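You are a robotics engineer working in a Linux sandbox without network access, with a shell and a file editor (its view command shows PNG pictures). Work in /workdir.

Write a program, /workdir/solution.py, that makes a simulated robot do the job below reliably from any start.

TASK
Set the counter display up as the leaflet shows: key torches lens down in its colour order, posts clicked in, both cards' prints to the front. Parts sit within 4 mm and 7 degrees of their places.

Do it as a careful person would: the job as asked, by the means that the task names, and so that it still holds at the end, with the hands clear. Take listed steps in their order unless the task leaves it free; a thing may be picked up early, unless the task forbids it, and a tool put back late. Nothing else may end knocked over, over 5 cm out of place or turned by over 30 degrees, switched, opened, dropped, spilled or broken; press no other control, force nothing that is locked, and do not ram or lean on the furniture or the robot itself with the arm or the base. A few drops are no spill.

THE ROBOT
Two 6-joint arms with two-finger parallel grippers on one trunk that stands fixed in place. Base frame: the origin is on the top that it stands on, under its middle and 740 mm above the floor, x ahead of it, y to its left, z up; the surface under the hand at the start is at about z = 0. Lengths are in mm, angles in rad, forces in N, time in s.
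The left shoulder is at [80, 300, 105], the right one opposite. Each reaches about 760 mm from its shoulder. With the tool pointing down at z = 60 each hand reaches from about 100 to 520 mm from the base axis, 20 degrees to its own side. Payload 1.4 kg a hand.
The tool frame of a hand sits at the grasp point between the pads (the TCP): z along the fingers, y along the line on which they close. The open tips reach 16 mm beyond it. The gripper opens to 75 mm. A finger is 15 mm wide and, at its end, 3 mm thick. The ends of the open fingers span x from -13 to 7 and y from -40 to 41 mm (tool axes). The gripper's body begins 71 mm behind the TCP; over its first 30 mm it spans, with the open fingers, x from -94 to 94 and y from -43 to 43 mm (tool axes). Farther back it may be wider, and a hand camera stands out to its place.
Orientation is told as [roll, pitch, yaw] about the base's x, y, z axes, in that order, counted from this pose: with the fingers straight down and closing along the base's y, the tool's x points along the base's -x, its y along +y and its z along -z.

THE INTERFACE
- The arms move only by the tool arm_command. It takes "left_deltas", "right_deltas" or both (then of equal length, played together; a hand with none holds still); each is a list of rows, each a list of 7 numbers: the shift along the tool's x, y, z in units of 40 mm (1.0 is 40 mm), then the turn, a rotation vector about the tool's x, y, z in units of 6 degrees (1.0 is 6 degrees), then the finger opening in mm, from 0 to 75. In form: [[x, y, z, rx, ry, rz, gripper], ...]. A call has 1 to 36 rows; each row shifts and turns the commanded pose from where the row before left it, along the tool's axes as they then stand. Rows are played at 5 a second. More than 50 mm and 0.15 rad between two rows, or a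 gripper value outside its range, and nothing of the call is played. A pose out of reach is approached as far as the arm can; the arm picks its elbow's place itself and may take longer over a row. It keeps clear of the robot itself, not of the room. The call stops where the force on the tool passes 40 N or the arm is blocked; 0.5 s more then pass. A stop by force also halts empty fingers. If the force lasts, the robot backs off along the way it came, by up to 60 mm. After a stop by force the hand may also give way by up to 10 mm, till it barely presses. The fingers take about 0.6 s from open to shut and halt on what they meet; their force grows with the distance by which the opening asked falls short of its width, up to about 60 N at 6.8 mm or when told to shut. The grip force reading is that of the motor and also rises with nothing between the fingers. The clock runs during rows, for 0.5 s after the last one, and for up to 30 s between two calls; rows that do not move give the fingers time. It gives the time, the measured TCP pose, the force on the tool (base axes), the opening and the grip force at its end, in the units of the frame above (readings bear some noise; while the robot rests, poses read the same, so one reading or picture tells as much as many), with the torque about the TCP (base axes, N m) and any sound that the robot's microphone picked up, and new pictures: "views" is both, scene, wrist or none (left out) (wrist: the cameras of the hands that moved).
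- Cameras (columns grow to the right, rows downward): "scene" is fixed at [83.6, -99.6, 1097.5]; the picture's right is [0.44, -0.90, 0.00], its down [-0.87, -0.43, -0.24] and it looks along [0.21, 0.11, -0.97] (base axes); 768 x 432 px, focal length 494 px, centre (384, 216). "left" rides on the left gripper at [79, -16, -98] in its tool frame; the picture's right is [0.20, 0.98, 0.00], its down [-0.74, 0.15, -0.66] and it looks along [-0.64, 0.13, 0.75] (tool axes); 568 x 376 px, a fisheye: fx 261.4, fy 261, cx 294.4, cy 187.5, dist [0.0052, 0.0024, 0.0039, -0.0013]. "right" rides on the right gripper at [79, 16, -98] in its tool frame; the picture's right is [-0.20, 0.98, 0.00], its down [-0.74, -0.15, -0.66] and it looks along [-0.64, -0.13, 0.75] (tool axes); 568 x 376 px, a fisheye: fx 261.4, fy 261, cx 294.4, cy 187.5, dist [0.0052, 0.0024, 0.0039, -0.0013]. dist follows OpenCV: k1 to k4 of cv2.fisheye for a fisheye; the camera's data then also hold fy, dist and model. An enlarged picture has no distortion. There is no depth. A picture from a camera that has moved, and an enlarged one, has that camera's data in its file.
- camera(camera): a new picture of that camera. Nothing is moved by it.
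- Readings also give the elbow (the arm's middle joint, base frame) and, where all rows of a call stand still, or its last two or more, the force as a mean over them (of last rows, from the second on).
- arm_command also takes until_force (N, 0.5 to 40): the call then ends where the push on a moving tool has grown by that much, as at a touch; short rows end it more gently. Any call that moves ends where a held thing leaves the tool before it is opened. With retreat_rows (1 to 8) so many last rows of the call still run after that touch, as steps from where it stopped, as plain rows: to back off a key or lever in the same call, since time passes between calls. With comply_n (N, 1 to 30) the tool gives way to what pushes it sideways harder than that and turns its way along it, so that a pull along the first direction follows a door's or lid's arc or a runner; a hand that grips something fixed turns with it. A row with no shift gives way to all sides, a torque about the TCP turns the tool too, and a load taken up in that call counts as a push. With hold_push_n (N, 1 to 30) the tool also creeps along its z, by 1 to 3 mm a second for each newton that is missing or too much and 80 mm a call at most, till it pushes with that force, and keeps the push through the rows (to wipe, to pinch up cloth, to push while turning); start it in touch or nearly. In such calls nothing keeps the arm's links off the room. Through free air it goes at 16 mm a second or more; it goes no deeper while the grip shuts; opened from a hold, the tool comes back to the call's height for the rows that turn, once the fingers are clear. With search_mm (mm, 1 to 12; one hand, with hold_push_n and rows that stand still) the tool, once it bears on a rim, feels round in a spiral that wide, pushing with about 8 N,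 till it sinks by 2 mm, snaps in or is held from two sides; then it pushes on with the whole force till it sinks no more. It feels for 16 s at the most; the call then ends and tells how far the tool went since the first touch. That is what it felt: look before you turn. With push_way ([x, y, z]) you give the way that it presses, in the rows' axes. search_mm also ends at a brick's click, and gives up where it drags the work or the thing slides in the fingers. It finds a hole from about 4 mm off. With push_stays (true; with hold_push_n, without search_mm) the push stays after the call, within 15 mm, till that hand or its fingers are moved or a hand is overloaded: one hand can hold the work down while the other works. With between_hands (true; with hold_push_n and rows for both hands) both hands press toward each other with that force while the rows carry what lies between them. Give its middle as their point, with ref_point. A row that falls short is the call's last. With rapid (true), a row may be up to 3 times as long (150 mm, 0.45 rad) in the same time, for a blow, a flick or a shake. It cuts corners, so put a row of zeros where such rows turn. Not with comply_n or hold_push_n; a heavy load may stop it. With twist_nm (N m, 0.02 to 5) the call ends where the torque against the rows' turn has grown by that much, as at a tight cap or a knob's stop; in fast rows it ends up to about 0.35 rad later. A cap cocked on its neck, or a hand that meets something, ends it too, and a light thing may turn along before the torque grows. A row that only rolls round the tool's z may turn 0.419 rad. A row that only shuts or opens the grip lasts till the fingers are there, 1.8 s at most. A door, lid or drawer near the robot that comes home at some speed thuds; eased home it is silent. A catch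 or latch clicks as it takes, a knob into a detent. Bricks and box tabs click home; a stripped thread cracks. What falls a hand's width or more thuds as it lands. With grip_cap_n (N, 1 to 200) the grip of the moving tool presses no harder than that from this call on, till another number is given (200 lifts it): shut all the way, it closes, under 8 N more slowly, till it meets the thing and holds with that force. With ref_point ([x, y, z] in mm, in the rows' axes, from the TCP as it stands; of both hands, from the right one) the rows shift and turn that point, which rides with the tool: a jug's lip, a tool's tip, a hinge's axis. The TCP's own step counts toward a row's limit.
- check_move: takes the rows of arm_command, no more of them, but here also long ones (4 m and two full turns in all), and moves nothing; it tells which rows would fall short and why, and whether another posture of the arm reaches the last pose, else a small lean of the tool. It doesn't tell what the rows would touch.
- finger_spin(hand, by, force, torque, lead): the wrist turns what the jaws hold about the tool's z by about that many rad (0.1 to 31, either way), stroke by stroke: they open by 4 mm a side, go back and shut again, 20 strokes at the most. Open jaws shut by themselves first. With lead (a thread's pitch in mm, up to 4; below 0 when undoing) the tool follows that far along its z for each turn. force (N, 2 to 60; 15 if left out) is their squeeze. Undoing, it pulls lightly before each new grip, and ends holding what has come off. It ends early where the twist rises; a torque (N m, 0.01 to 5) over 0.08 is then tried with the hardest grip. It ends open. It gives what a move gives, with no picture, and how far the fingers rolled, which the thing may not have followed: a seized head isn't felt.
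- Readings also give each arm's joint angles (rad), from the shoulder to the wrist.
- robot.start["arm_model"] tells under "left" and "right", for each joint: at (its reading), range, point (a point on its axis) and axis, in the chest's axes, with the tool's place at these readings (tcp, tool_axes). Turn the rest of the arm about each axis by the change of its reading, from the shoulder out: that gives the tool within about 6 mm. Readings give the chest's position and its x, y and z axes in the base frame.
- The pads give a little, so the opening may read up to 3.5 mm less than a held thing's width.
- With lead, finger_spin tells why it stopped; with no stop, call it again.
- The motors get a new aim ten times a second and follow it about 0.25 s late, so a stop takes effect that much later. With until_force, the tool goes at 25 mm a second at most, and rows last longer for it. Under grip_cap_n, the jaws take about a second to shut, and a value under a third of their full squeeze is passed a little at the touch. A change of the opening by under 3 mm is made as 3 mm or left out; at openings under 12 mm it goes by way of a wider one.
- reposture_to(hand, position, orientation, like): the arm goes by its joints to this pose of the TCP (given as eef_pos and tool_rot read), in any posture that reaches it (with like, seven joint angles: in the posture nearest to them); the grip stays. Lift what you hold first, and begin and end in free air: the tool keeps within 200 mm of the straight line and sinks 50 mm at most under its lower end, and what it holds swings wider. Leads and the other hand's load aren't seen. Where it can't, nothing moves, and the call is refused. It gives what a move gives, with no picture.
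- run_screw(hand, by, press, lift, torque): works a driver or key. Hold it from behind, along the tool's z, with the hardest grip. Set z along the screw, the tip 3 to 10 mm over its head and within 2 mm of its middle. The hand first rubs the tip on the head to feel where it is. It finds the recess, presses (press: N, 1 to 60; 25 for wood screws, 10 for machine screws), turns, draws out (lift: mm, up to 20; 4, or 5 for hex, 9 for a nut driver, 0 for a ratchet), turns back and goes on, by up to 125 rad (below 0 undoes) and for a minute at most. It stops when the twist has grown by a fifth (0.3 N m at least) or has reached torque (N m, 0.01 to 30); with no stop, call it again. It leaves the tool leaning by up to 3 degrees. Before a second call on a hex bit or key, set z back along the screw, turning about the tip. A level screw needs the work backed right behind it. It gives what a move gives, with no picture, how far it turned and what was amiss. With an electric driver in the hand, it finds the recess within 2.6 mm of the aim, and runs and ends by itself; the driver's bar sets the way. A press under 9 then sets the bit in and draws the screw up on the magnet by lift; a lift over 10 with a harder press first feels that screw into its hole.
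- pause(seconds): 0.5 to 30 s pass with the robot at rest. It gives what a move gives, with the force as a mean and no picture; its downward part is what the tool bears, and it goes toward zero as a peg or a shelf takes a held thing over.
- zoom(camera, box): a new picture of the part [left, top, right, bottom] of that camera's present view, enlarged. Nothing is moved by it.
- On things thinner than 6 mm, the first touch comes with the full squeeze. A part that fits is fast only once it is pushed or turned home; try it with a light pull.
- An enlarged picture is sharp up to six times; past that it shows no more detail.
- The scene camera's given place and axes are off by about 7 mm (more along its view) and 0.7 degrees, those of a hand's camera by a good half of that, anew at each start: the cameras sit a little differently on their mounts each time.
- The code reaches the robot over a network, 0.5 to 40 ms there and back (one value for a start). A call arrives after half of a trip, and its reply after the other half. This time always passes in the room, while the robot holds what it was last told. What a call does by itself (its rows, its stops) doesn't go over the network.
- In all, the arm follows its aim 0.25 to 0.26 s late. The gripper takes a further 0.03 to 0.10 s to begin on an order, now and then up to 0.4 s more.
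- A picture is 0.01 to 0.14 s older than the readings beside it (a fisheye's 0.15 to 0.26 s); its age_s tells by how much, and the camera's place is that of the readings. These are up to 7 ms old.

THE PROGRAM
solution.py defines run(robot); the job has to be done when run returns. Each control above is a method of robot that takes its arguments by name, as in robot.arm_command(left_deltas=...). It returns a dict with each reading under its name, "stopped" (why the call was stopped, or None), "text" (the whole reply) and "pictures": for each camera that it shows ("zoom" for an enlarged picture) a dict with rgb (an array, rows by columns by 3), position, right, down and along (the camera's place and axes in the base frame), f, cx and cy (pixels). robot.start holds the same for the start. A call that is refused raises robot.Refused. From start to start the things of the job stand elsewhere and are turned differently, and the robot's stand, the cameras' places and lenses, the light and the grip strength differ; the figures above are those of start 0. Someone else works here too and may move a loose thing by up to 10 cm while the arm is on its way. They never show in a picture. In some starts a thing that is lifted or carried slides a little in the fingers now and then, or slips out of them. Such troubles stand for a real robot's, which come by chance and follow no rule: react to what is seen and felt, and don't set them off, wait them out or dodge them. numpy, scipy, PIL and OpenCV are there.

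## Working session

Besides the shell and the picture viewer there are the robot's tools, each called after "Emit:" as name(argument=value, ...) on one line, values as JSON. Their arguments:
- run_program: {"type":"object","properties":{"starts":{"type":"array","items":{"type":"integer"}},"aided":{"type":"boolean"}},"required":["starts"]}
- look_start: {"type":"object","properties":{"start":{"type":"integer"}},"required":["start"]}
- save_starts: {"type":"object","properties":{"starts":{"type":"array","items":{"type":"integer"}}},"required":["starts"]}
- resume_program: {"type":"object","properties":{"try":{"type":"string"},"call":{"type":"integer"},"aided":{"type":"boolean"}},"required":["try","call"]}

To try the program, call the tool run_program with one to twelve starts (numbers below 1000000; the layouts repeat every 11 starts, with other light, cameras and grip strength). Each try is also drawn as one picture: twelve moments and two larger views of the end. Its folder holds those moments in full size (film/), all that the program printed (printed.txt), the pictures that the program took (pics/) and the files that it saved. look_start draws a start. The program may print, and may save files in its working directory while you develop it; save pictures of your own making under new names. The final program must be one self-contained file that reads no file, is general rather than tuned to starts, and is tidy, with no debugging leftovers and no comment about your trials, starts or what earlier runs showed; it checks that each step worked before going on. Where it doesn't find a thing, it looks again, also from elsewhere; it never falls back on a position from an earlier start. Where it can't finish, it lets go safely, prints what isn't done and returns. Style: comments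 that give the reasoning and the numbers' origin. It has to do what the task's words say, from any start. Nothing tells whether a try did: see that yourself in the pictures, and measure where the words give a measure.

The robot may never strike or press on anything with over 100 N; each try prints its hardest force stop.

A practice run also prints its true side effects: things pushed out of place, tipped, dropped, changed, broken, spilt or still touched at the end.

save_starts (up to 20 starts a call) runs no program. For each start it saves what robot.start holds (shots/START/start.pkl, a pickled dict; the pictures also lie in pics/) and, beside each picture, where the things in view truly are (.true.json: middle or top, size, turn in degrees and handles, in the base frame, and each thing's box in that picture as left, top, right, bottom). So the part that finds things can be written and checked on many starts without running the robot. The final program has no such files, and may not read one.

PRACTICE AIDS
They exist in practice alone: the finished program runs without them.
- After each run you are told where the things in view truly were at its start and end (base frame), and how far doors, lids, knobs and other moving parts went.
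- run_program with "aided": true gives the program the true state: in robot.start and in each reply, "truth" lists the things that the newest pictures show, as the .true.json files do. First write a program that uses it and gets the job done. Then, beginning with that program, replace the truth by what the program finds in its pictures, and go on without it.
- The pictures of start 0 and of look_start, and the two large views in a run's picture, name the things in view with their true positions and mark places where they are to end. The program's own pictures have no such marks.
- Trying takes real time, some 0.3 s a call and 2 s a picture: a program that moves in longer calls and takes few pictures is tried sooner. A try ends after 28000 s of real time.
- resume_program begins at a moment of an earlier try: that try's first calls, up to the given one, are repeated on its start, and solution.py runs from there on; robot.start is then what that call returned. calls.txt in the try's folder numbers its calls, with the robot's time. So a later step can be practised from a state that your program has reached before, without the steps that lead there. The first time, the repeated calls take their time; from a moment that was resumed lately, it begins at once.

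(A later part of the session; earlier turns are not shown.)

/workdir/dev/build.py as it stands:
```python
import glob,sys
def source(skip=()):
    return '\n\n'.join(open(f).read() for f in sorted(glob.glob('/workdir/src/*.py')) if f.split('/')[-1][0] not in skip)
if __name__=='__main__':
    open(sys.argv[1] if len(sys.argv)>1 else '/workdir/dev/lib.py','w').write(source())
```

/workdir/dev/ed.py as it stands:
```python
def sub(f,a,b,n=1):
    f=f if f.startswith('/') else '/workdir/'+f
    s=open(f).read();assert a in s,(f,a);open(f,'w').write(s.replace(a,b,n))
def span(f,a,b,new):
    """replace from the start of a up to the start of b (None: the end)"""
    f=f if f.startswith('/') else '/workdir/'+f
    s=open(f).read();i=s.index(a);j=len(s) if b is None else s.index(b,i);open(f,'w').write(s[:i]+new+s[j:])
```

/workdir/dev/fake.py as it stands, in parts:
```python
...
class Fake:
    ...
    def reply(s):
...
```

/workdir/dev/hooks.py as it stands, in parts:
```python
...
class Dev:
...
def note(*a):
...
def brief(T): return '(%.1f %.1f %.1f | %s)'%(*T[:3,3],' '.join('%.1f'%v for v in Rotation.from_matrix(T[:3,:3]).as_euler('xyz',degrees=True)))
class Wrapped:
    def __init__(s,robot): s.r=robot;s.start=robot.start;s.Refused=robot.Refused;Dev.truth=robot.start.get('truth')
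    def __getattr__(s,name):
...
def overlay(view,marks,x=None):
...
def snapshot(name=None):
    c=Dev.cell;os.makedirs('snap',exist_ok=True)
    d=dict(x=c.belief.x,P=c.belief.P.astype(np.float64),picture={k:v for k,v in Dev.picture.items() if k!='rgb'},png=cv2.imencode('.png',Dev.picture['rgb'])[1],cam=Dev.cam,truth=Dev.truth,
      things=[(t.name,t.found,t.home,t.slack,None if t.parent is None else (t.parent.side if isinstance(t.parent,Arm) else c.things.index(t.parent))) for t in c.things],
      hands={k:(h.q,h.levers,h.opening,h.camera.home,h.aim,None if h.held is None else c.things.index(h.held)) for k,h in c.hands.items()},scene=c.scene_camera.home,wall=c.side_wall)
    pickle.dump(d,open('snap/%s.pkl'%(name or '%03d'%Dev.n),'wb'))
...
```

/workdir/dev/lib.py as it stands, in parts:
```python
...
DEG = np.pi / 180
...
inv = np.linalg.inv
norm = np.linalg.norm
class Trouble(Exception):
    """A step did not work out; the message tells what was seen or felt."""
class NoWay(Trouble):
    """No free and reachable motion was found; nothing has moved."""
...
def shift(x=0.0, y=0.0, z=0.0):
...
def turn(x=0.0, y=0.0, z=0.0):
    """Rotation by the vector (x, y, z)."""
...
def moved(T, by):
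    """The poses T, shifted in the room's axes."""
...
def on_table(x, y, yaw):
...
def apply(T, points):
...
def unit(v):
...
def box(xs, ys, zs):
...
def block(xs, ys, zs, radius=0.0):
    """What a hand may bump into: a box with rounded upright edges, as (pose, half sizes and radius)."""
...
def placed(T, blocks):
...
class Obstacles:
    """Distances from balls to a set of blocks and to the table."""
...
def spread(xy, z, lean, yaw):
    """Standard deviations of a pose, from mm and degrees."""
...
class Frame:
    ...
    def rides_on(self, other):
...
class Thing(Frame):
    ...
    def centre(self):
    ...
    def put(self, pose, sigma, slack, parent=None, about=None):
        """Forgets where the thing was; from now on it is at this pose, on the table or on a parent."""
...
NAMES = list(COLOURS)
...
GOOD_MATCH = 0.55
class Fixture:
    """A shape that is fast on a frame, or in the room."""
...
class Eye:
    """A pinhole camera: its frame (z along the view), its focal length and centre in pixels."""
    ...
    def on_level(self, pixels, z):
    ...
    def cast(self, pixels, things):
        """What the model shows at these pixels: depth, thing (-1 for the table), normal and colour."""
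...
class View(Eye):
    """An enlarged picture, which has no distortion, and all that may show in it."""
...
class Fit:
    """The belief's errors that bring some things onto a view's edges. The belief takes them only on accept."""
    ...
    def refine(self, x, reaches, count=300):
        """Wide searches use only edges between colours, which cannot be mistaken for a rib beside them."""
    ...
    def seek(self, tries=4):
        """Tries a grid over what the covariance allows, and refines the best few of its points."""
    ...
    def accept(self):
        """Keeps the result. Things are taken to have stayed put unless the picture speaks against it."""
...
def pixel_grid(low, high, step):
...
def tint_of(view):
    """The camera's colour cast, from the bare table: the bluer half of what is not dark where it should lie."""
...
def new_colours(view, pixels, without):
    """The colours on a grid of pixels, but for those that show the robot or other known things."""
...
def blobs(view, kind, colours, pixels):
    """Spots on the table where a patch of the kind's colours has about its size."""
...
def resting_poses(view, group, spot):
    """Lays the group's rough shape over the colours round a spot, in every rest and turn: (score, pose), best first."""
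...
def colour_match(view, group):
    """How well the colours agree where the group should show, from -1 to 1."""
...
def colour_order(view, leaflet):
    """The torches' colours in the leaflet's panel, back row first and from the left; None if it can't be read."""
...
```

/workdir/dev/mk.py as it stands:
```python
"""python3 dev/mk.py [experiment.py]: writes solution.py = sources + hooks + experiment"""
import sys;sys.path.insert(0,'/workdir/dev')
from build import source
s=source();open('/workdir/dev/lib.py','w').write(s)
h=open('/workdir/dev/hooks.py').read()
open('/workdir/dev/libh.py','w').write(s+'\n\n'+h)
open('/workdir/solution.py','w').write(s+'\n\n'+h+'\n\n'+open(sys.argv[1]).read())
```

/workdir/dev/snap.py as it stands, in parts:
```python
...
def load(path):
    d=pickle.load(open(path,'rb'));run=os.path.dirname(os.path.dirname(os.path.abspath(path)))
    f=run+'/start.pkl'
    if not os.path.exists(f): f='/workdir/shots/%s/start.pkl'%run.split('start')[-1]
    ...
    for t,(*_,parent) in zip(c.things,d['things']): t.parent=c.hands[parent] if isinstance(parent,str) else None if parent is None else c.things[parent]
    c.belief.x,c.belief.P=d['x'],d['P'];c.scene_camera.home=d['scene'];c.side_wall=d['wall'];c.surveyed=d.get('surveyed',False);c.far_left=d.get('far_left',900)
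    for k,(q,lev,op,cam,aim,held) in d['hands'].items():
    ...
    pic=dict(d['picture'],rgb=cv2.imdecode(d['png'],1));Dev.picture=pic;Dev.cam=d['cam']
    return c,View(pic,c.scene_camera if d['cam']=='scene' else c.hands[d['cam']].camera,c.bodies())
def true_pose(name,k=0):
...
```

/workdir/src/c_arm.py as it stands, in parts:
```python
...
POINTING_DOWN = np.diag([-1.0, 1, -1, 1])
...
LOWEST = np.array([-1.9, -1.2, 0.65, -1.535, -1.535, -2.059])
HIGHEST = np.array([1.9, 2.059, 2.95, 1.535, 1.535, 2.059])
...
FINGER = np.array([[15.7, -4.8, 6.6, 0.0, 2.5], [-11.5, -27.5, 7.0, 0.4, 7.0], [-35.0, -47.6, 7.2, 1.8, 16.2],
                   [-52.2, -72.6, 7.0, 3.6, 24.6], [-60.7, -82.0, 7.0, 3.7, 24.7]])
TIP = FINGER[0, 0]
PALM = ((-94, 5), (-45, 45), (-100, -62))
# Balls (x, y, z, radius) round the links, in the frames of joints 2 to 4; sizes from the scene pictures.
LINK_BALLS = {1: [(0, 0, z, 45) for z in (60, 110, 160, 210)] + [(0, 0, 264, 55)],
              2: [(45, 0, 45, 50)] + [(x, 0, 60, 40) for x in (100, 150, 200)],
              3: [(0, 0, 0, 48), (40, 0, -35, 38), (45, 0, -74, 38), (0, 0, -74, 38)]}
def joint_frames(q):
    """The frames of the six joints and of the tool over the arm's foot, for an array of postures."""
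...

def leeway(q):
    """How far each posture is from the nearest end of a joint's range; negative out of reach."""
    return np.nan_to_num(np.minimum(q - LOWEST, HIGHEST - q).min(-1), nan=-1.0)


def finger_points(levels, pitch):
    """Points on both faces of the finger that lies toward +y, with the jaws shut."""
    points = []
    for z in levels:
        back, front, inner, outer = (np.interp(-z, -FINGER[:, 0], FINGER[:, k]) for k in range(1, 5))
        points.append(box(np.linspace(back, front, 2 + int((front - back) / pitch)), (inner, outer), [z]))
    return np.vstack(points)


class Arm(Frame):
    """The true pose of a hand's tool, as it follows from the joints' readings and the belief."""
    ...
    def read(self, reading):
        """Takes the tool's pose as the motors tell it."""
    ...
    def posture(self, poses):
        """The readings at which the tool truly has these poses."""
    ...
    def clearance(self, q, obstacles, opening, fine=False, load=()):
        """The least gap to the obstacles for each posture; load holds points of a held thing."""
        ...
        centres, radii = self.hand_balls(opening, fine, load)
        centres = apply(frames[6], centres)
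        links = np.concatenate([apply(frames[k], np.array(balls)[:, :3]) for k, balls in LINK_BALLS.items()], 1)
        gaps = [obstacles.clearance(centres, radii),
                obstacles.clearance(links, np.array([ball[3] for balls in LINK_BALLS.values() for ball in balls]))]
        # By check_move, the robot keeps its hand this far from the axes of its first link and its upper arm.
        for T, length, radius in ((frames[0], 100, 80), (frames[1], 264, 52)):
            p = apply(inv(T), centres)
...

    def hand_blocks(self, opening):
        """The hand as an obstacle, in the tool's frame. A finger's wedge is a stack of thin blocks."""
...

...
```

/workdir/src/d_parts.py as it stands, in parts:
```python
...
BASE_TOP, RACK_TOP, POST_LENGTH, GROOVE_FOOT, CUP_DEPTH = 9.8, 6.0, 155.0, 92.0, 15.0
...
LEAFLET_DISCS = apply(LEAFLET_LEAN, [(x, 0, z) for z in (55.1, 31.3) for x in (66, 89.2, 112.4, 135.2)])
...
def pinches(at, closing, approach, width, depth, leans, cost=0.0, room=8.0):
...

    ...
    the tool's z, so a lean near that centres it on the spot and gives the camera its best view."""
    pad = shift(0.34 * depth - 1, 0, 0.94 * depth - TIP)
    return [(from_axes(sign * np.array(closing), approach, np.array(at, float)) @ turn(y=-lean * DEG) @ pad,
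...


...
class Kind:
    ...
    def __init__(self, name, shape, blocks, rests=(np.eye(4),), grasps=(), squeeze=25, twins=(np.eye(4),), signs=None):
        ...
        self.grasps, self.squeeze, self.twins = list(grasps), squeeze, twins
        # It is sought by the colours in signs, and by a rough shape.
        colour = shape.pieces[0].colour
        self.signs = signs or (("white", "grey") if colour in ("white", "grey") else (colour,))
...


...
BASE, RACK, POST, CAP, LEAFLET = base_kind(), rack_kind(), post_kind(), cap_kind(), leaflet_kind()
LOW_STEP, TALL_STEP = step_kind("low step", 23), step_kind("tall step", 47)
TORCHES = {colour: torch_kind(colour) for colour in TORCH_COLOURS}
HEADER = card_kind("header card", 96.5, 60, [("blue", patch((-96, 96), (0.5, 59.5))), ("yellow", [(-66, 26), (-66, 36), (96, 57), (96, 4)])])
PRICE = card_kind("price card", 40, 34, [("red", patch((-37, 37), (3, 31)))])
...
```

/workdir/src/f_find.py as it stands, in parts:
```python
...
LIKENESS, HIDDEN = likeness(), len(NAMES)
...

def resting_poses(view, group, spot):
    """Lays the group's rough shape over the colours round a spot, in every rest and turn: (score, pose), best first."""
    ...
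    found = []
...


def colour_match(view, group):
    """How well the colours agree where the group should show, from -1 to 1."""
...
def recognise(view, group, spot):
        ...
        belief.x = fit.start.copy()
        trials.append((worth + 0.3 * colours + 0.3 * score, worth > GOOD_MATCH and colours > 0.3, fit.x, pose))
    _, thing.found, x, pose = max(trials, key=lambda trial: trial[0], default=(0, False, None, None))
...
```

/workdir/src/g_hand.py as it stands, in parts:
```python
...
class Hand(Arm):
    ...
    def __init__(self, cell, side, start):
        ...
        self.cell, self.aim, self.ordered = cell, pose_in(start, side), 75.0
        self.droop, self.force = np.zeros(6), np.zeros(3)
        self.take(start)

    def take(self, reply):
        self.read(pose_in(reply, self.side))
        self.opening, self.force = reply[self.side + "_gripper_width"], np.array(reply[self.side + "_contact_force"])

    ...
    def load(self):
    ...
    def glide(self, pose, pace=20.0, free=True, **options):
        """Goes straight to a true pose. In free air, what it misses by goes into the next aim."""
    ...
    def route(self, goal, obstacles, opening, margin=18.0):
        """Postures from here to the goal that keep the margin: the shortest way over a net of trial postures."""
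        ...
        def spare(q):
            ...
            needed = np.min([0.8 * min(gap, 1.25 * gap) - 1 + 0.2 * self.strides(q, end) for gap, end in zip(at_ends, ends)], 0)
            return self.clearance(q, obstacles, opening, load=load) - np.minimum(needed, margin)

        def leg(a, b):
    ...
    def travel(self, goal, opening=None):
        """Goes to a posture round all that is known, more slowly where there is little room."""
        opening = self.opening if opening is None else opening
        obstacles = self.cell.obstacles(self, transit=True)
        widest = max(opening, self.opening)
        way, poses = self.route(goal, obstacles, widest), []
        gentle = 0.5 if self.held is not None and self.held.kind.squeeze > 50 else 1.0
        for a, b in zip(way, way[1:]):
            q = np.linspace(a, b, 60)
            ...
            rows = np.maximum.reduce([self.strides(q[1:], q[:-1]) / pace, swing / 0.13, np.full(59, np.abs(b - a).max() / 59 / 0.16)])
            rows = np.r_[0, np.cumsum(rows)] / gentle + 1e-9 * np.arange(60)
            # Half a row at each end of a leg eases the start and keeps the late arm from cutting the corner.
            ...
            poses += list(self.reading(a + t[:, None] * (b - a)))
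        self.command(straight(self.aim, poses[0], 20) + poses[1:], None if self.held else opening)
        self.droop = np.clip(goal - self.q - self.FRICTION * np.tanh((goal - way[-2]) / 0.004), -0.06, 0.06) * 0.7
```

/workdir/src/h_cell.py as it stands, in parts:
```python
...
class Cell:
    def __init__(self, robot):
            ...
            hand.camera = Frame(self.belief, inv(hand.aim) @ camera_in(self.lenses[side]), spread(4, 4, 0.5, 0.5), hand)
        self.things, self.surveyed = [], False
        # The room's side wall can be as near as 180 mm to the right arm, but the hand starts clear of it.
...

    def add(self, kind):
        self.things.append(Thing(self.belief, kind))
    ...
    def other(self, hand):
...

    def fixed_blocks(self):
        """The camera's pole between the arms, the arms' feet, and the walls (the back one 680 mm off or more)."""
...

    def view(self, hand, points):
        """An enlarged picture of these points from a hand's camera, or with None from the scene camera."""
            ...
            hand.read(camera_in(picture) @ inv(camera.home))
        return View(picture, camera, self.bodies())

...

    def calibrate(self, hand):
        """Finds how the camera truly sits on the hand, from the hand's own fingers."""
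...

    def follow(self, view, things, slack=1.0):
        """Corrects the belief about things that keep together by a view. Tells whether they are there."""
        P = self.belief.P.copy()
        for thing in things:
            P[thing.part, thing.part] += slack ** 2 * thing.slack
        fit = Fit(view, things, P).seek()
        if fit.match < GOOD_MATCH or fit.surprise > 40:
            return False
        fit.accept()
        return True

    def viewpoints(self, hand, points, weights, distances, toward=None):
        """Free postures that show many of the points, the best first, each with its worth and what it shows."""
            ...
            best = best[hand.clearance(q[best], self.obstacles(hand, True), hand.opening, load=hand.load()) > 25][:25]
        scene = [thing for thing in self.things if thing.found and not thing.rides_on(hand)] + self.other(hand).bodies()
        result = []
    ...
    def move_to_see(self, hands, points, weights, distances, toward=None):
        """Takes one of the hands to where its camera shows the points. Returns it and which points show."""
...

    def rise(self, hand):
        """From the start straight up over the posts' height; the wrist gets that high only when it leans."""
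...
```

View /workdir/dev/v.png

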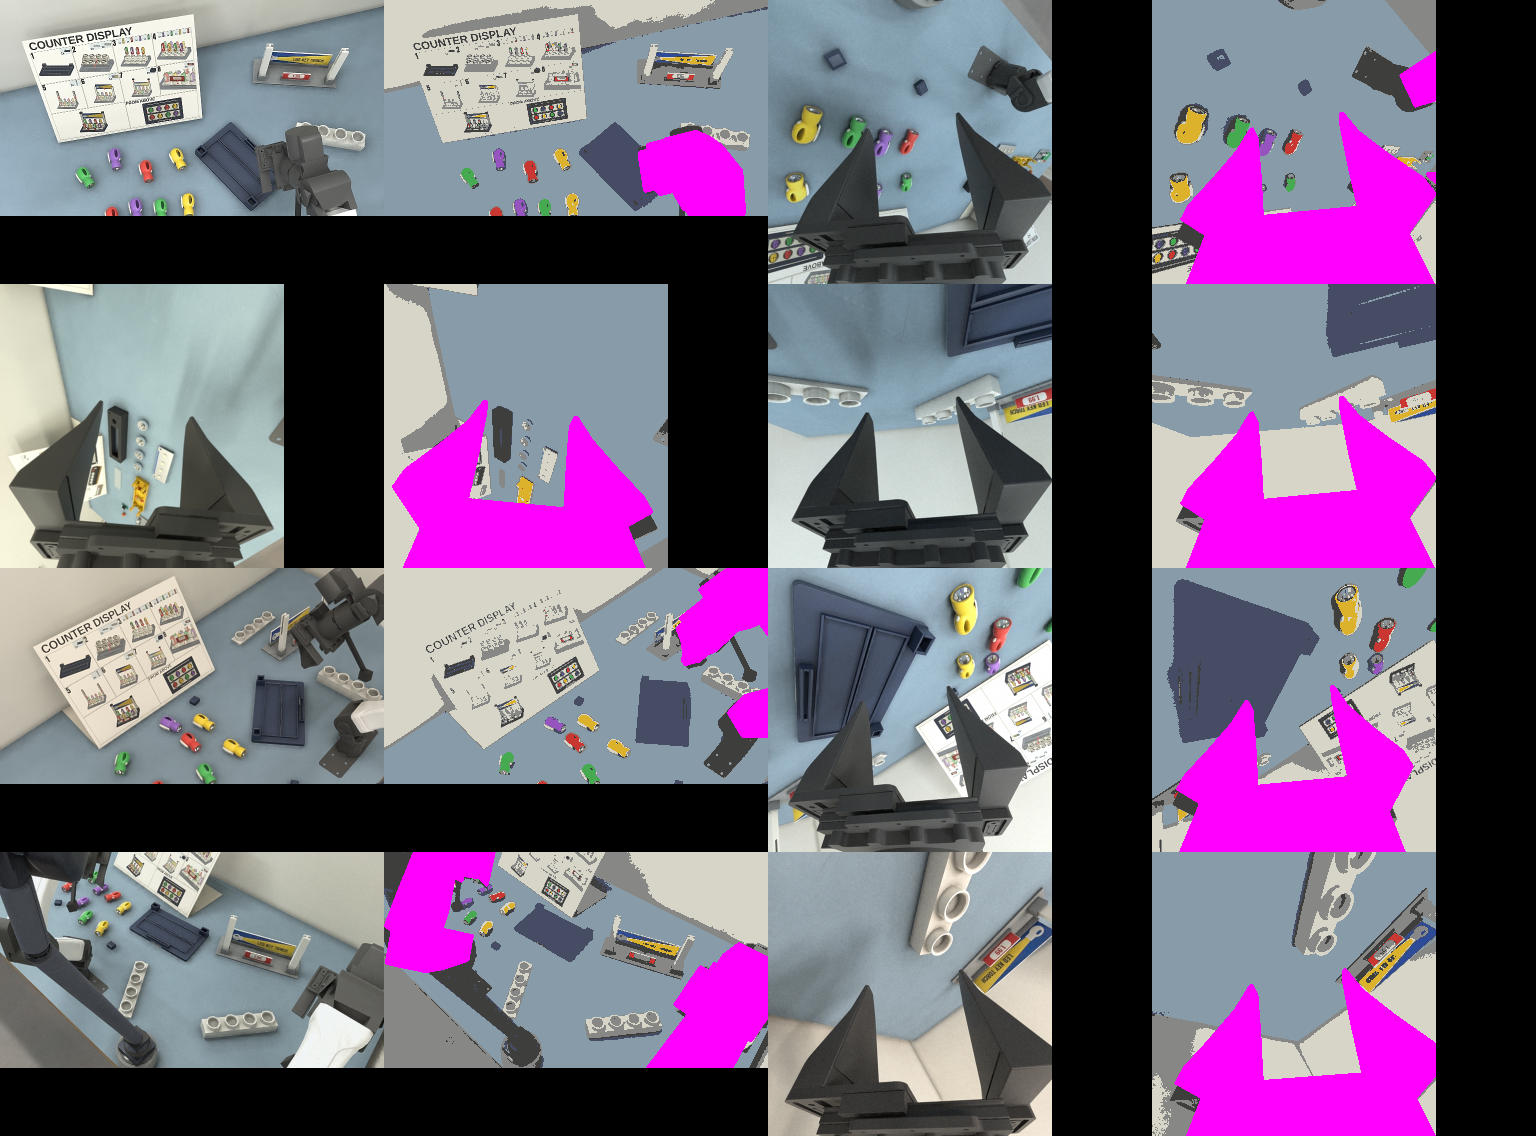

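```bash
cd /workdir; python3 - <<'E'
import sys;sys.path.insert(0,'dev')
from ed import *
span('src/c_arm.py','def leeway(q):','def finger_points','''def leeway(q):
    """How far each posture is from a joint's end or from folding the hand into the arm (rad); negative beyond."""
    postures = np.reshape(q, (-1, 6))
    spare = np.nan_to_num(np.minimum(postures - LOWEST, HIGHEST - postures).min(1), nan=-1.0)
    near = spare > -0.05
    frames = joint_frames(postures[near])
    # By check_move, the robot keeps its hand this far from the axes of its first link and of its upper arm.
    for T, length, radius in ((frames[0], 100, 82), (frames[1], 264, 54)):
        p = apply(inv(T) @ frames[6], HAND_ENDS[:, :3])
        p[..., 2] -= p[..., 2].clip(0, length)
        spare[near] = np.minimum(spare[near], (norm(p, axis=2) - HAND_ENDS[:, 3] - radius).min(1) / 200)
    return spare.reshape(np.shape(q)[:-1])


''')
sub('src/c_arm.py','# Balls (x, y, z, radius) round the links','''HAND_ENDS = np.array([(x, s * y, z, r) for s in (1, -1) for x, y, z, r in (
    (0, 38, TIP, 0), (85, 8, -105, 29), (-94, 45, -62, 0), (5, 45, -62, 0), (-76, 27, -83, 20))])
# Balls (x, y, z, radius) round the links''')
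span('src/c_arm.py','        centres = apply(frames[6], centres)','    def hand_blocks','''        links = np.concatenate([apply(frames[k], np.array(balls)[:, :3]) for k, balls in LINK_BALLS.items()], 1)
        return np.minimum(obstacles.clearance(apply(frames[6], centres), radii),
                          obstacles.clearance(links, np.array([ball[3] for balls in LINK_BALLS.values() for ball in balls])))

''')
sub('src/g_hand.py','''            return self.clearance(q, obstacles, opening, load=load) - np.minimum(needed, margin)
''','''            return np.minimum(self.clearance(q, obstacles, opening, load=load) - np.minimum(needed, margin),
                              leeway(q) - min(leeway(ends).min() - 0.01, 0.03))
''')
sub('src/g_hand.py','''        opening = self.opening if opening is None else opening
        obstacles = self.cell.obstacles(self, transit=True)
        widest = max(opening, self.opening)
        way, poses = self.route(goal, obstacles, widest), []
        gentle = 0.5 if self.held is not None and self.held.kind.squeeze > 50 else 1.0
''','''        widest, other = max(opening or 0, self.opening), self.cell.other(self)
        direct = np.linspace(self.q, goal, 20)
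        if other.held is None and self.clearance(direct, Obstacles(other.blocks(), -np.inf), widest, load=self.load()).min() < 22:
            if np.abs(other.q - other.rest).max() > 0.1 and goal is not self.rest:
                other.park()
        obstacles = self.cell.obstacles(self, transit=True)
        way, poses = self.route(goal, obstacles, widest), []
''')
sub('src/g_hand.py',' / gentle + 1e-9',' + 1e-9')
sub('src/g_hand.py','poses[1:], None if self.held else opening)','poses[1:], opening)')
s=open('src/g_hand.py').read()
open('src/g_hand.py','w').write(s+'''
    def park(self):
        self.travel(self.rest)

    def rise(self):
        """From the start straight up over the posts' height; the wrist gets that high only when it leans."""
        self.glide(shift(*self.pose[:2, 3], 210) @ turn(z=self.q[0]) @ turn(y=-20 * DEG) @ POINTING_DOWN)

    def way_out(self, tool, opening, obstacles):
        """The freest straight way (a vector) on which the open fingers come to a grasp or leave it."""
        ways = [way * length for length in (50, 28) for way in (tool[:3, :3] @ FINGER_BACK, Z, -tool[:3, 2], unit(Z - tool[:3, 2]))]
        worths = []
        for way in ways:
            q = self.posture(moved(tool, np.outer(np.linspace(0.15, 1, 7), way)))
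            spare = leeway(q).min()
            gaps = self.clearance(q, obstacles, opening, True) if spare > 0.01 else np.full(7, -100)
            worths.append(min(gaps.min(), 3) * 2 + min(gaps[-1], 25) / 5 + min(spare, 0.1) * 30 + norm(way) / 25)
        if max(worths) < -50:
            raise NoWay(f"the {self.side} arm has no way in or out")
        return ways[np.argmax(worths)]
''')
sub('src/g_hand.py','''        self.droop, self.force = np.zeros(6), np.zeros(3)
''','''        self.droop, self.held_width = np.zeros(6), 0.0
        # Drawn back and raised, the left arm also turned away from the work.
        self.rest = np.array([0.5 if side == "left" else 0.0, -0.65, 1.8, 1.25, 0, 0])
''')
sub('src/g_hand.py','''        self.opening, self.force = reply[self.side + "_gripper_width"], np.array(reply[self.side + "_contact_force"])''','''        self.opening = reply[self.side + "_gripper_width"]''')
sub('src/c_arm.py','TIP = FINGER[0, 0]\n','TIP = FINGER[0, 0]\nFINGER_BACK = np.array([-0.34, 0, -0.94])  # along the wedge\'s middle\n')
sub('src/d_parts.py','pad = shift(0.34 * depth - 1, 0, 0.94 * depth - TIP)','pad = shift(*(-FINGER_BACK * depth - (1, 0, TIP)))')
# cell
span('src/h_cell.py','        self.things, self.surveyed = [], False','    def add(','''        self.things, self.lost, self.tints = [], {}, {}
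        # The room's side wall can be as near as 180 mm to the right arm, but the hand starts clear of it.
        self.side_wall, self.far_left = min(-440, self.right.pose[1, 3] - 120), None

''')
span('src/h_cell.py','    def fixed_blocks(self):','    def view(self','''    def group(self, thing):
        """The thing, and all that stands on it."""
        return [thing] + [other for other in self.things if other is not thing and other.found and other.rides_on(thing)]

    def lose(self, thing):
        """Till the thing is found again, the hands keep over all places within 100 mm of where it was."""
        points = np.vstack([apply(member.pose, member.shape.box) for member in self.group(thing)])
        reach, top = norm(points[:, :2] - thing.centre[:2], axis=1).max() + 100, np.ptp(points[:, 2])
        self.lost[thing] = (shift(*thing.centre[:2], top / 2), np.array([reach, reach, top / 2, reach]))
        thing.found = False

    def fixed_blocks(self):
        """The pole between the arms with its foot and head, the arms' feet, and the walls (the back one 680 mm off or more)."""
        blocks = [block((-60, 38), (-40, 40), (0, 1000), 40), block((-66, 66), (-66, 66), (0, 50), 66),
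                  block((-300, 60), (-110, 110), (430, 1000)), block((680, 900), (-1500, 1500), (0, 1500)),
                  block((-500, 900), (self.side_wall - 200, self.side_wall), (0, 1500))]
        for hand in self.hands.values():
            blocks += placed(hand.local, [block((-38, 38), (-102, 102), (0, 8)), block((-40, 40), (-40, 40), (0, 70), 40)])
        if self.far_left is None:
            # Till they are found, the rack's posts and the leaflet may stand anywhere in these two zones.
            return blocks + [block((300, 700), (-900, 1200), (0, 165)), block((500, 700), (-900, 1200), (0, 290))]
        # Beyond the job's things lies other work: low parts, and a leaflet of its own behind them.
        return blocks + [block((100, 700), (self.far_left, 1500), (0, 60)), block((460, 700), (self.far_left, 1500), (0, 290))]

    def thing_blocks(self, without=()):
        return [b for thing in self.things if thing.known and not any(thing.rides_on(w) for w in without)
                for b in thing.blocks()] + [zone for thing, zone in self.lost.items() if not thing.found]

    def obstacles(self, hand, transit=False):
        """All that a hand may meet. On its way it keeps over the height of a lying part, which may have moved."""
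        return Obstacles(self.fixed_blocks() + self.thing_blocks([hand]) + self.other(hand).blocks(), 35 if transit else 0)

    def bodies(self):
        return [thing for thing in self.things if thing.known] + self.left.bodies() + self.right.bodies()

''')
span('src/h_cell.py','        return View(picture, camera, self.bodies())','    def calibrate','''        return View(picture, camera, self.bodies(), self.tints.get(name, 0.0))

    def close_view(self, hand, things, margin=12):
        points = np.vstack([apply(thing.pose, thing.shape.box) for thing in things])
        return self.view(hand, (points[:, None] + margin * np.vstack([np.eye(3), -np.eye(3)])).reshape(-1, 3))

    def wide_view(self, hand, points=None):
        """A view of much of the table, from which the camera's colour cast is learnt."""
        view = self.view(hand, apply(hand.camera.pose, box((-1, 1), (-1, 1), [0.8])) if points is None else points)
        tint = tint_of(view)
        if tint is not None:
            view.tint = self.tints[hand.side if hand else "scene"] = tint
        return view

''')
span('src/h_cell.py','    def follow(self','    def viewpoints','''    def follow(self, view, things, slack=1.0):
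        """Corrects the belief about a thing, and others that stand on it, by a view. Tells whether they are there."""
        P, first = self.belief.P.copy(), things[0]
        P[first.part, first.part] += slack ** 2 * first.slack
        fit = Fit(view, things, P).seek()
        if fit.match < GOOD_MATCH or fit.surprise > 40:
            return False
        fit.accept()
        return True

''')
span('src/h_cell.py','    def rise(self',None,'''    def in_sight(self, hand, thing):
        """The share of the thing that a hand's camera should have before it, unhidden."""
        eye, points = Eye(hand.camera, 300, 0), apply(thing.pose, thing.kind.points)
        seen = apply(inv(hand.camera.pose), points)
        depth = eye.cast(eye.pixels(points), [body for body in self.bodies() if not getattr(body, "rides_on", bool)(thing) or body is not thing and isinstance(body, Fixture)])[0]
        return np.mean((np.abs(seen[:, :2]).max(1) < 0.8 * seen[:, 2]) & (depth > seen[:, 2] - 15))

    def discover(self, hand, view, things):
        """Seeks in a wide view those of the things that are not known, and looks closer at the likeliest spots."""
        pixels, absent = pixel_grid((0, 0), view.size - 1, 2), set()
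        colours = new_colours(view, pixels, ())
        for thing in things:
            if thing.known or thing.kind in absent:
                continue
            group = self.group(thing)
            spots = [resting_poses(view, group, spot)[0] for spot in blobs(view, thing.kind, colours, pixels)[:8]]
            for score, pose in sorted(spots, key=lambda spot: -spot[0])[:2]:
                there = [Fixture(member.kind.sketch, pose @ inv(thing.pose) @ member.pose) for member in group]
                if score > 0.2 and recognise(self.close_view(hand, there, 25), group, apply(pose, thing.kind.sketch.centre)):
                    view.scene = self.bodies()
                    colours = new_colours(view, pixels, ())
                    break
            else:
                absent.add(thing.kind)

    def take_bearings(self, hand, most):
        """Calibrates an arm on the largest few known things that its camera has in sight."""
        loose = [thing for thing in self.things if thing.known and thing.parent is None and self.in_sight(hand, thing) > 0.5]
        for thing in sorted(loose, key=lambda thing: -norm(thing.shape.box[-1]) / norm(thing.centre - hand.camera.pose[:3, 3]))[:most]:
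            group = self.group(thing)
            self.follow(self.close_view(hand, group, 30), group)

    def search(self, things):
        """Finds things: by the scene camera, then from ever new places with the free hands' cameras."""
        points = box(np.arange(20, 640, 40), np.arange(self.side_wall + 40, self.far_left or 720, 40), [10])
        weights = np.full(len(points), 0.02 if self.far_left else 1.0)
        for thing in things:
            if thing in self.lost:
                weights += np.exp(-(norm(points - self.lost[thing][0][:3, 3], axis=1) / 110) ** 2)
        for attempt in range(14):
            missing = [thing for thing in things if not thing.known]
            if not missing:
                return
            if attempt % 6 == 0:
                for y in (-400, 50, 500):
                    self.discover(None, self.wide_view(None, box((0, 620), (y - 300, y + 300), (0, 100))), missing)
                continue
            hand, shows = self.move_to_see([hand for hand in self.hands.values() if hand.held is None], points, weights, (260, 400))
            weights[shows] *= 0.15
            self.take_bearings(hand, 2)
            self.discover(hand, self.wide_view(hand), missing)
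        if not all(thing.known for thing in things):
            raise Trouble("not found: " + ", ".join(thing.name for thing in things if not thing.known))
''')
sub('src/h_cell.py','''[body for body in self.bodies() if not getattr(body, "rides_on", bool)(thing) or body is not thing and isinstance(body, Fixture)]''','''[body for body in self.bodies() if body not in self.group(thing)]''')
sub('src/h_cell.py','for thing in self.things if thing.found and not thing.rides_on(hand)]','for thing in self.things if thing.known and not thing.rides_on(hand)]')
sub('dev/hooks.py',"wall=c.side_wall)","wall=c.side_wall,far_left=c.far_left,tints=c.tints)")
sub('dev/hooks.py',"Dev.truth=robot.start.get('truth')","Dev.truth=robot.start.get('truth');pickle.dump(robot.start,open('start.pkl','wb'))")
sub('dev/snap.py',"c.surveyed=d.get('surveyed',False);c.far_left=d.get('far_left',900)","c.far_left=d.get('far_left');c.tints=d.get('tints',{})")
sub('dev/snap.py',"c.bodies())","c.bodies(),c.tints.get(d['cam'],0.))")
s=open('dev/hooks.py').read()
open('dev/hooks.py','w').write(s+'''_rec=recognise
def recognise(view,group,spot):
    Dev.quiet=True
    try: r=_rec(view,group,spot)
    finally: Dev.quiet=False
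    f=Fit(view,group,view.camera.belief.P);f.refine(f.start,(.8,));os.makedirs('look',exist_ok=True);cv2.imwrite('look/%03d.jpg'%view.n,overlay(view,f.marks,f.x))
    note('  recognise',Dev.cam,group[0].name,spot.round(),r,'match %.2f colour %.2f'%(f.match,colour_match(view,group)) if r else '',brief(group[0].pose) if r else '');return r
TRUE={'base':'display base','post':'display post','cap':'post cap'}
def versus(t):
    n='key torch' if 'torch' in t.name else TRUE.get(t.name,t.name);c=[x for x in Dev.truth or [] if x['name']==n]
    if not c: return ''
    x=min(c,key=lambda x:norm(x['centre']-t.centre));y=np.arctan2(t.pose[1,0],t.pose[0,0])/DEG
    return 'vs truth %s'%(t.centre-x['centre']).round(1)+('' if 'torch' in n else ' yaw %.1f tilt %s'%((y-x['yaw']+180)%360-180,x['tilt']))
''')
E
cat > src/k_job.py <<'E'
# ----------------------------------------------------------------------------
# The job
# ----------------------------------------------------------------------------
class Job(Cell):
    def __init__(self, robot):
        super().__init__(robot)
        self.leaflet, self.rack, self.base = self.add(LEAFLET), self.add(RACK), self.add(BASE)
        self.tall_step, self.low_step = self.add(TALL_STEP), self.add(LOW_STEP)
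        self.torches = [self.add(kind) for kind in 2 * list(TORCHES.values())]
        self.caps = [self.add(CAP), self.add(CAP)]
        self.posts, self.header, self.price = [self.add(POST), self.add(POST)], self.add(HEADER), self.add(PRICE)
        for thing, x, y in ((self.posts[0], -100, 0), (self.posts[1], 100, 0), (self.header, 0, 52), (self.price, 0, 0)):
            thing.put(shift(x, y, RACK_TOP), spread(0.3, 0.05, 0.3, 0.2), spread(0.7, 0.3, 1.5, 0.5), self.rack)
        self.order = None

    def survey(self):
        for hand in self.hands.values():
            hand.rise()
            self.calibrate(hand)
            hand.park()
        loose = [thing for thing in self.things if thing.parent is None]
        self.search(loose)
        # The job's things stand clear of the side wall, the rack by 310 mm or more, and clear of other work.
        self.side_wall = min(self.side_wall, self.rack.centre[1] - 310, min(thing.centre[1] for thing in loose) - 180)
        self.far_left = max(self.leaflet.centre[1] + 420, max(thing.centre[1] for thing in loose) + 130)
        # An arm's errors come apart only in views from several postures.
        for hand in 2 * [self.left, self.right]:
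            points = np.array([thing.centre for thing in loose])
            self.move_to_see([hand], points, self.random.uniform(0.2, 1, len(loose)), (220, 380))
            self.take_bearings(hand, 3)

    def read_leaflet(self):
        points = apply(self.leaflet.pose, LEAFLET_DISCS)
        readings, hand = [], None
        for _ in range(6):
            view = self.close_view(hand, [Fixture(LEAFLET.sketch, self.leaflet.pose)])
            if self.follow(view, [self.leaflet]):
                order = colour_order(view, self.leaflet)
                if order and order in readings:
                    self.order = order
                    return
                readings.append(order)
            hand, _ = self.move_to_see(self.hands.values(), points, np.ones(8), (200, 450), self.leaflet.pose[:3, :3] @ (0, 0.7, -0.7))
            self.wide_view(hand)
        raise Trouble("the leaflet's colours could not be read twice alike")
E
cat > dev/x_survey.py <<'E'
def run(robot):
    c=Job(Wrapped(robot));Dev.cell=c
    try:
        c.survey();c.read_leaflet();note(c.order)
    finally:
        for t in c.things: note(t.name,t.known,brief(t.pose),versus(t))
        snapshot('end')
E
python3 dev/mk.py dev/x_survey.py; cat > tmp/det.py <<'E'
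import sys;sys.path.insert(0,'/workdir/dev')
from snap import *
L.note=print
for f in sys.argv[1:]:
    c0,v0=load(f);c=Job(c0.robot);Dev.cell=c;c.belief.x[:len(c0.belief.x)]=c0.belief.x;n=len(c0.belief.x);c.belief.P[:n,:n]=c0.belief.P
    for k,h in c.hands.items(): h0=c0.hands[k];h.q,h.levers,h.camera.home=h0.q,h0.levers,h0.camera.home
    hand=c.hands.get(Dev.cam);v=View(Dev.picture,hand.camera if hand else c.scene_camera,c.bodies());v.tint=tint_of(v)
    def cv(*a,**k): v.scene=c.bodies();return v
    c.close_view=cv;t0=time.time();c.discover(hand,v,[t for t in c.things if t.parent is None]);print(f,time.time()-t0)
    for t in c.things:
        if t.known: print(t.name,versus(t))
    if c.leaflet.known: print(colour_order(v,c.leaflet))
E
cd tmp; python3 det.py ../runs/010_start10/snap/006.pkl ../runs/010_start3/snap/006.pkl
```

```text
  recognise scene leaflet [ 554. -519.   38.] False  
  recognise scene leaflet [ 592. -146.   38.] False  
  recognise scene rack [ 578. -515.   13.] True match 0.67 colour 0.59 (560.2 -511.8 0.0 | -0.0 -0.0 -108.8)
  recognise scene base [ 337. -277.   15.] True match 0.77 colour 0.97 (339.6 -276.5 -0.0 | 0.0 0.0 26.9)
  recognise scene tall step [ 359. -543.   24.] True match 0.58 colour 0.59 (354.3 -540.5 0.0 | -0.0 0.0 64.2)
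  recognise scene red torch [390. -17.  31.] True match 0.57 colour 0.87 (389.8 -16.2 0.0 | -0.0 -0.0 172.1)
  recognise scene yellow torch [ 402. -111.   11.] True match 0.72 colour 0.61 (370.5 -113.9 12.6 | 101.4 -74.7 85.7)
  recognise scene green torch [414. 151.  31.] True match 0.64 colour 0.68 (385.4 139.0 12.6 | 101.4 -74.7 101.3)
  recognise scene purple torch [293.  34.  31.] False  
  recognise scene purple torch [445.  59.  31.] True match 0.60 colour 0.49 (416.2 59.9 12.6 | 101.4 -74.7 78.1)
  recognise scene red torch [287.  97.  31.] False  
  recognise scene yellow torch [ 270. -106.   31.] True match 0.77 colour 0.62 (235.5 -95.9 12.6 | 101.4 -74.7 65.8)
  recognise scene green torch [274. -29.  31.] True match 0.56 colour 0.92 (271.2 -28.1 0.0 | 0.0 -0.0 -177.4)
  recognise scene purple torch [293.  34.  31.] False  
  recognise scene cap [ 231. -318.   10.] False  
../runs/010_start10/snap/006.pkl 17.67546248435974
rack 
base vs truth [-0.2 -4.  -0. ] yaw -0.1 tilt 0
tall step vs truth [-0.5 -4.3 -0.5] yaw -179.8 tilt 0
red torch vs truth [ 0.9 -3.1 20.2]
yellow torch vs truth [ 0.5 -4.1  0. ]
green torch vs truth [ 1.3 -5.   0. ]
purple torch vs truth [ 0.4 -4.3  0. ]
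yellow torch vs truth [ 0.9 -3.   0. ]
green torch vs truth [ 2.2 -3.3 20.2]
post vs truth [-0.1 -4.  -0.5] yaw 0.2 tilt 0
post vs truth [ -64.6 -193.3   -0.5] yaw 0.2 tilt 0
header card vs truth [-0.2 -4.3 -0. ] yaw 0.2 tilt 0
price card vs truth [-0.2 -4.6  0. ] yaw 0.2 tilt 0
  recognise scene leaflet [ 650. -190.   38.] False  
  recognise scene leaflet [ 187. -460.   38.] False  
  recognise scene rack [ 767. -563.   13.] False  
  recognise scene rack [ 423. -578.   13.] False  
  recognise scene base [ 272. -273.   15.] True match 0.79 colour 0.98 (277.0 -283.7 -0.0 | 0.0 0.0 -54.3)
  recognise scene tall step [ 175. -480.   24.] True match 0.64 colour 0.92 (168.7 -480.1 0.0 | -0.0 -0.0 1.0)
  recognise scene low step [ 570. -521.   12.] True match 0.60 colour 0.93 (568.1 -521.0 0.0 | 0.0 0.0 89.9)
  recognise scene red torch [387. -36.  11.] True match 0.62 colour 0.70 (355.0 -32.4 12.6 | 101.4 -74.7 73.7)
  recognise scene yellow torch [ 407. -106.   11.] False  
  recognise scene yellow torch [285. -97.  11.] True match 0.52 colour 0.71 (255.2 -97.2 12.6 | 101.4 -74.7 80.6)
  recognise scene green torch [473. 124.  11.] True match 0.69 colour 0.67 (451.7 147.5 12.6 | 101.4 -74.7 32.5)
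  recognise scene purple torch [471. -42.  11.] True match 0.57 colour 0.37 (439.4 -46.0 12.6 | 101.4 -74.7 93.8)
  recognise scene yellow torch [ 408. -107.   11.] False  
  recognise scene green torch [286.   8.  11.] True match 0.59 colour 0.76 (256.1 18.2 12.6 | 101.4 -74.7 60.3)
  recognise scene cap [ 484. -149.    8.] True match 0.83 colour 0.96 (482.5 -147.4 16.0 | 180.0 -0.0 96.9)
  recognise scene cap [ 101. -113.    8.] True match 0.76 colour 0.95 (100.8 -112.9 -0.0 | -0.0 -0.0 119.9)
../runs/010_start3/snap/006.pkl 18.442144632339478
base vs truth [-1.  -9.8 -0. ] yaw -0.3 tilt 0
tall step vs truth [-2.1 -8.6 -0.5] yaw 179.0 tilt 0
low step vs truth [ -0.7 -13.2  -0.5] yaw -1.1 tilt 0
red torch vs truth [  2.2 -11.2   0. ]
yellow torch vs truth [  1.9 -10.1   0. ]
green torch vs truth [  4.2 -11.    0. ]
purple torch vs truth [ 0.7 -9.   0. ]
green torch vs truth [ 2.6 -9.6  0. ]
cap vs truth [ -0.5 -10.5  -0. ] yaw 178.9 tilt 0
cap vs truth [ 0.8 -7.9 -0. ] yaw -0.1 tilt 0
```

```bash
cd /workdir/tmp; python3 -m cProfile -s tottime det.py ../runs/010_start10/snap/006.pkl | grep -A16 "Ordered by" | cut -c1-150; cat > leaf2.py <<'E'
import sys;sys.path.insert(0,'/workdir/dev')
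from snap import *
L.note=print
c,v=load('/workdir/runs/010_start10/snap/006.pkl');v.tint=tint_of(v);t=c.add(LEAFLET)
g=pixel_grid((0,0),v.size-1,2);k=new_colours(v,g,())
for s in blobs(v,LEAFLET,k,g): r=resting_poses(v,[t],s)[0];print(s,r[0],brief(r[1]))
recognise(v,[t],np.array([592,-146,38.]));L._rec(v,[t],np.array([545,-105,38.]))
E
python3 leaf2.py
```

```text
   Ordered by: internal time

   ncalls  tottime  percall  cumtime  percall filename:lineno(function)
     8112    3.732    0.000    3.732    0.000 {matchTemplate}
     3943    3.729    0.001    7.596    0.002 libh.py:743(cast)
   211320    2.479    0.000    2.479    0.000 {method 'reduce' of 'numpy.ufunc' objects}
       49    0.429    0.009    5.754    0.117 libh.py:922(seek)
    51155    0.352    0.000    0.352    0.000 {Rodrigues}
    47487    0.313    0.000    0.676    0.000 _linalg.py:557(inv)
    47245    0.307    0.000    0.400    0.000 libh.py:97(apply)
      106    0.287    0.003    0.764    0.007 libh.py:1006(colours_at)
      911    0.261    0.000    3.553    0.004 libh.py:796(__init__)
     1692    0.255    0.000    0.925    0.001 libh.py:832(search)
       38    0.236    0.006    8.750    0.230 libh.py:1038(resting_poses)
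     7144    0.236    0.000    0.392    0.000 libh.py:735(rays)
    80/77    0.150    0.002    0.159    0.002 {built-in method _imp.create_dynamic}
       49    0.148    0.003    0.150    0.003 _function_base_impl.py:994(gradient)
[ 329.16 -252.37   37.8 ] -0.3035555691189236 (192.7 -210.8 0.0 | 0.0 0.0 -60.0)
[ 541.64 -106.25   37.8 ] 0.4849056747724425 (583.4 -248.9 0.0 | 0.0 0.0 72.0)
[ 583.72 -524.82   37.8 ] 0.5 (545.5 -621.9 0.0 | 0.0 0.0 72.0)
  recognise scene leaflet [ 592. -146.   38.] False  
  fit scene ['leaflet'] match 0.24 surprise 4 n 366 moved 9.1/7.3
  fit scene ['leaflet'] match 0.97 surprise 0 n 270 moved 2.2/1.7
  fit scene ['leaflet'] match 0.31 surprise 5 n 376 moved 13.8/9.8
```

```bash
cd /workdir; python3 - <<'E'
import sys;sys.path.insert(0,'dev')
from ed import *
span('src/f_find.py','def resting_poses','def colour_match','''def resting_poses(view, group, spot, turns=30):
    """Lays the group's rough shape over the colours round a spot, in every rest and turn: (score, pose), best first."""
    kind, to_first = group[0].kind, inv(group[0].pose)
    parts = [(thing.kind.sketch, to_first @ thing.pose) for thing in group]
    radius = norm(np.vstack([apply(T, shape.box) for shape, T in parts]) - kind.sketch.centre, axis=1).max()
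    middle, signs = view.pixels(spot), [NAMES.index(name) for name in kind.signs]
    step = radius * view.f / apply(inv(view.camera.pose), spot)[2] / 18
    seen = new_colours(view, pixel_grid(middle - 31 * step, middle + 31 * step, step), group)
    window = pixel_grid(middle - 21 * step, middle + 21 * step, step)
    found = [(-1.0, shift(*spot))]
    for k, rest in enumerate(kind.rests):
        centre = apply(rest, kind.sketch.centre)
        at = view.on_level(middle, centre[2])
        for yaw in np.arange(0, 360 if k or len(kind.twins) == 1 else 180, 360 / turns) * DEG:
            pose = on_table(*at[:2], yaw) @ shift(*-centre[:2]) @ rest
            shown = view.cast(window.reshape(-1, 2), [Fixture(shape, pose @ T) for shape, T in parts])[3].reshape(window.shape[:2])
            if np.isin(shown, signs).sum() < 10:
                continue
            # The thing's colours earn where they show, and its own colour costs just outside its outline.
            layers = [(LIKENESS[c][seen], shown == c) for c in np.unique(shown) if c]
            layers.append((-0.7 * np.isin(seen, signs), ndimage.binary_dilation(shown > 0, iterations=2) & (shown == 0)))
            score = sum(cv2.matchTemplate(np.float32(worth), np.float32(where), cv2.TM_CCORR) for worth, where in layers)
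            _, best, _, place = cv2.minMaxLoc(score / ((shown > 0).sum() + 5))
            by = view.on_level(middle + (np.array(place) - 10) * step, centre[2]) - at
            found.append((best - kind.oddness[k], moved(pose, by)))
    return sorted(found, key=lambda f: -f[0])


''')
sub('src/f_find.py','worth + 0.3 * colours + 0.3 * score','worth + 0.3 * colours + 0.5 * score')
sub('src/h_cell.py','resting_poses(view, group, spot)[0]','resting_poses(view, group, spot, 18)[0]')
sub('src/d_parts.py','''        # It is sought by the colours in signs, and by a rough shape.
''','''        # It is sought by the colours in signs and by a rough shape. It most likely rests in the first way.
        self.oddness = [0.0] + [0.2 if T[2, 2] ** 2 > 0.9 else 0.1 for T in rests[1:]]
''')
E
python3 dev/mk.py dev/x_survey.py; cd tmp; python3 det.py ../runs/010_start10/snap/006.pkl ../runs/010_start9/snap/006.pkl | grep -v "^  rec.*True"
```

```text
  recognise scene leaflet [ 587. -148.   38.] False  
  recognise scene tall step [ 354. -542.   24.] False  
  recognise scene low step [ 362. -557.   12.] False  
  recognise scene purple torch [448.  61.  11.] False  
  recognise scene cap [ 231. -315.    8.] False  
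../runs/010_start10/snap/006.pkl 12.915406465530396
rack 
base vs truth [-0.4 -3.4 -0. ] yaw -0.1 tilt 0
red torch vs truth [-0.  -3.3  0. ]
yellow torch vs truth [ 0.6 -2.3  0. ]
green torch vs truth [ 1.1 -4.3  0. ]
purple torch vs truth [ 1.3 -3.   0. ]
red torch vs truth [ 0.5 -3.4  0. ]
yellow torch vs truth [ 0.3 -3.5  0. ]
green torch vs truth [ 0.8 -2.4  0. ]
purple torch vs truth [ 0.3 -3.6  0. ]
post vs truth [-0.5 -3.5 -0.5] yaw 0.2 tilt 0
post vs truth [ -65.  -192.8   -0.5] yaw 0.2 tilt 0
header card vs truth [-0.6 -3.9 -0. ] yaw 0.2 tilt 0
price card vs truth [-0.6 -4.2  0. ] yaw 0.2 tilt 0
  recognise scene leaflet [729. 261.  38.] False  
  recognise scene leaflet [ 230. -142.   38.] False  
  recognise scene red torch [379. 478.  11.] False  
  recognise scene yellow torch [ 565. -100.   11.] False  
  recognise scene green torch [233. 468.  11.] False  
  recognise scene yellow torch [ 565. -100.   11.] False  
  recognise scene cap [116. 813.   8.] False  
  recognise scene cap [ 90. 752.   8.] False  
../runs/010_start9/snap/006.pkl 9.551942586898804
base vs truth [-3.8 -4.9 -0. ] yaw -0.3 tilt 0
tall step vs truth [-5.6 -6.1 -0.5] yaw 179.5 tilt 0
low step vs truth [-6.5 -4.3 -0.5] yaw -180.0 tilt 0
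yellow torch vs truth [-5.3 -3.9  0. ]
cap vs truth [-4.3 -3.6 -0. ] yaw -0.5 tilt 0
```

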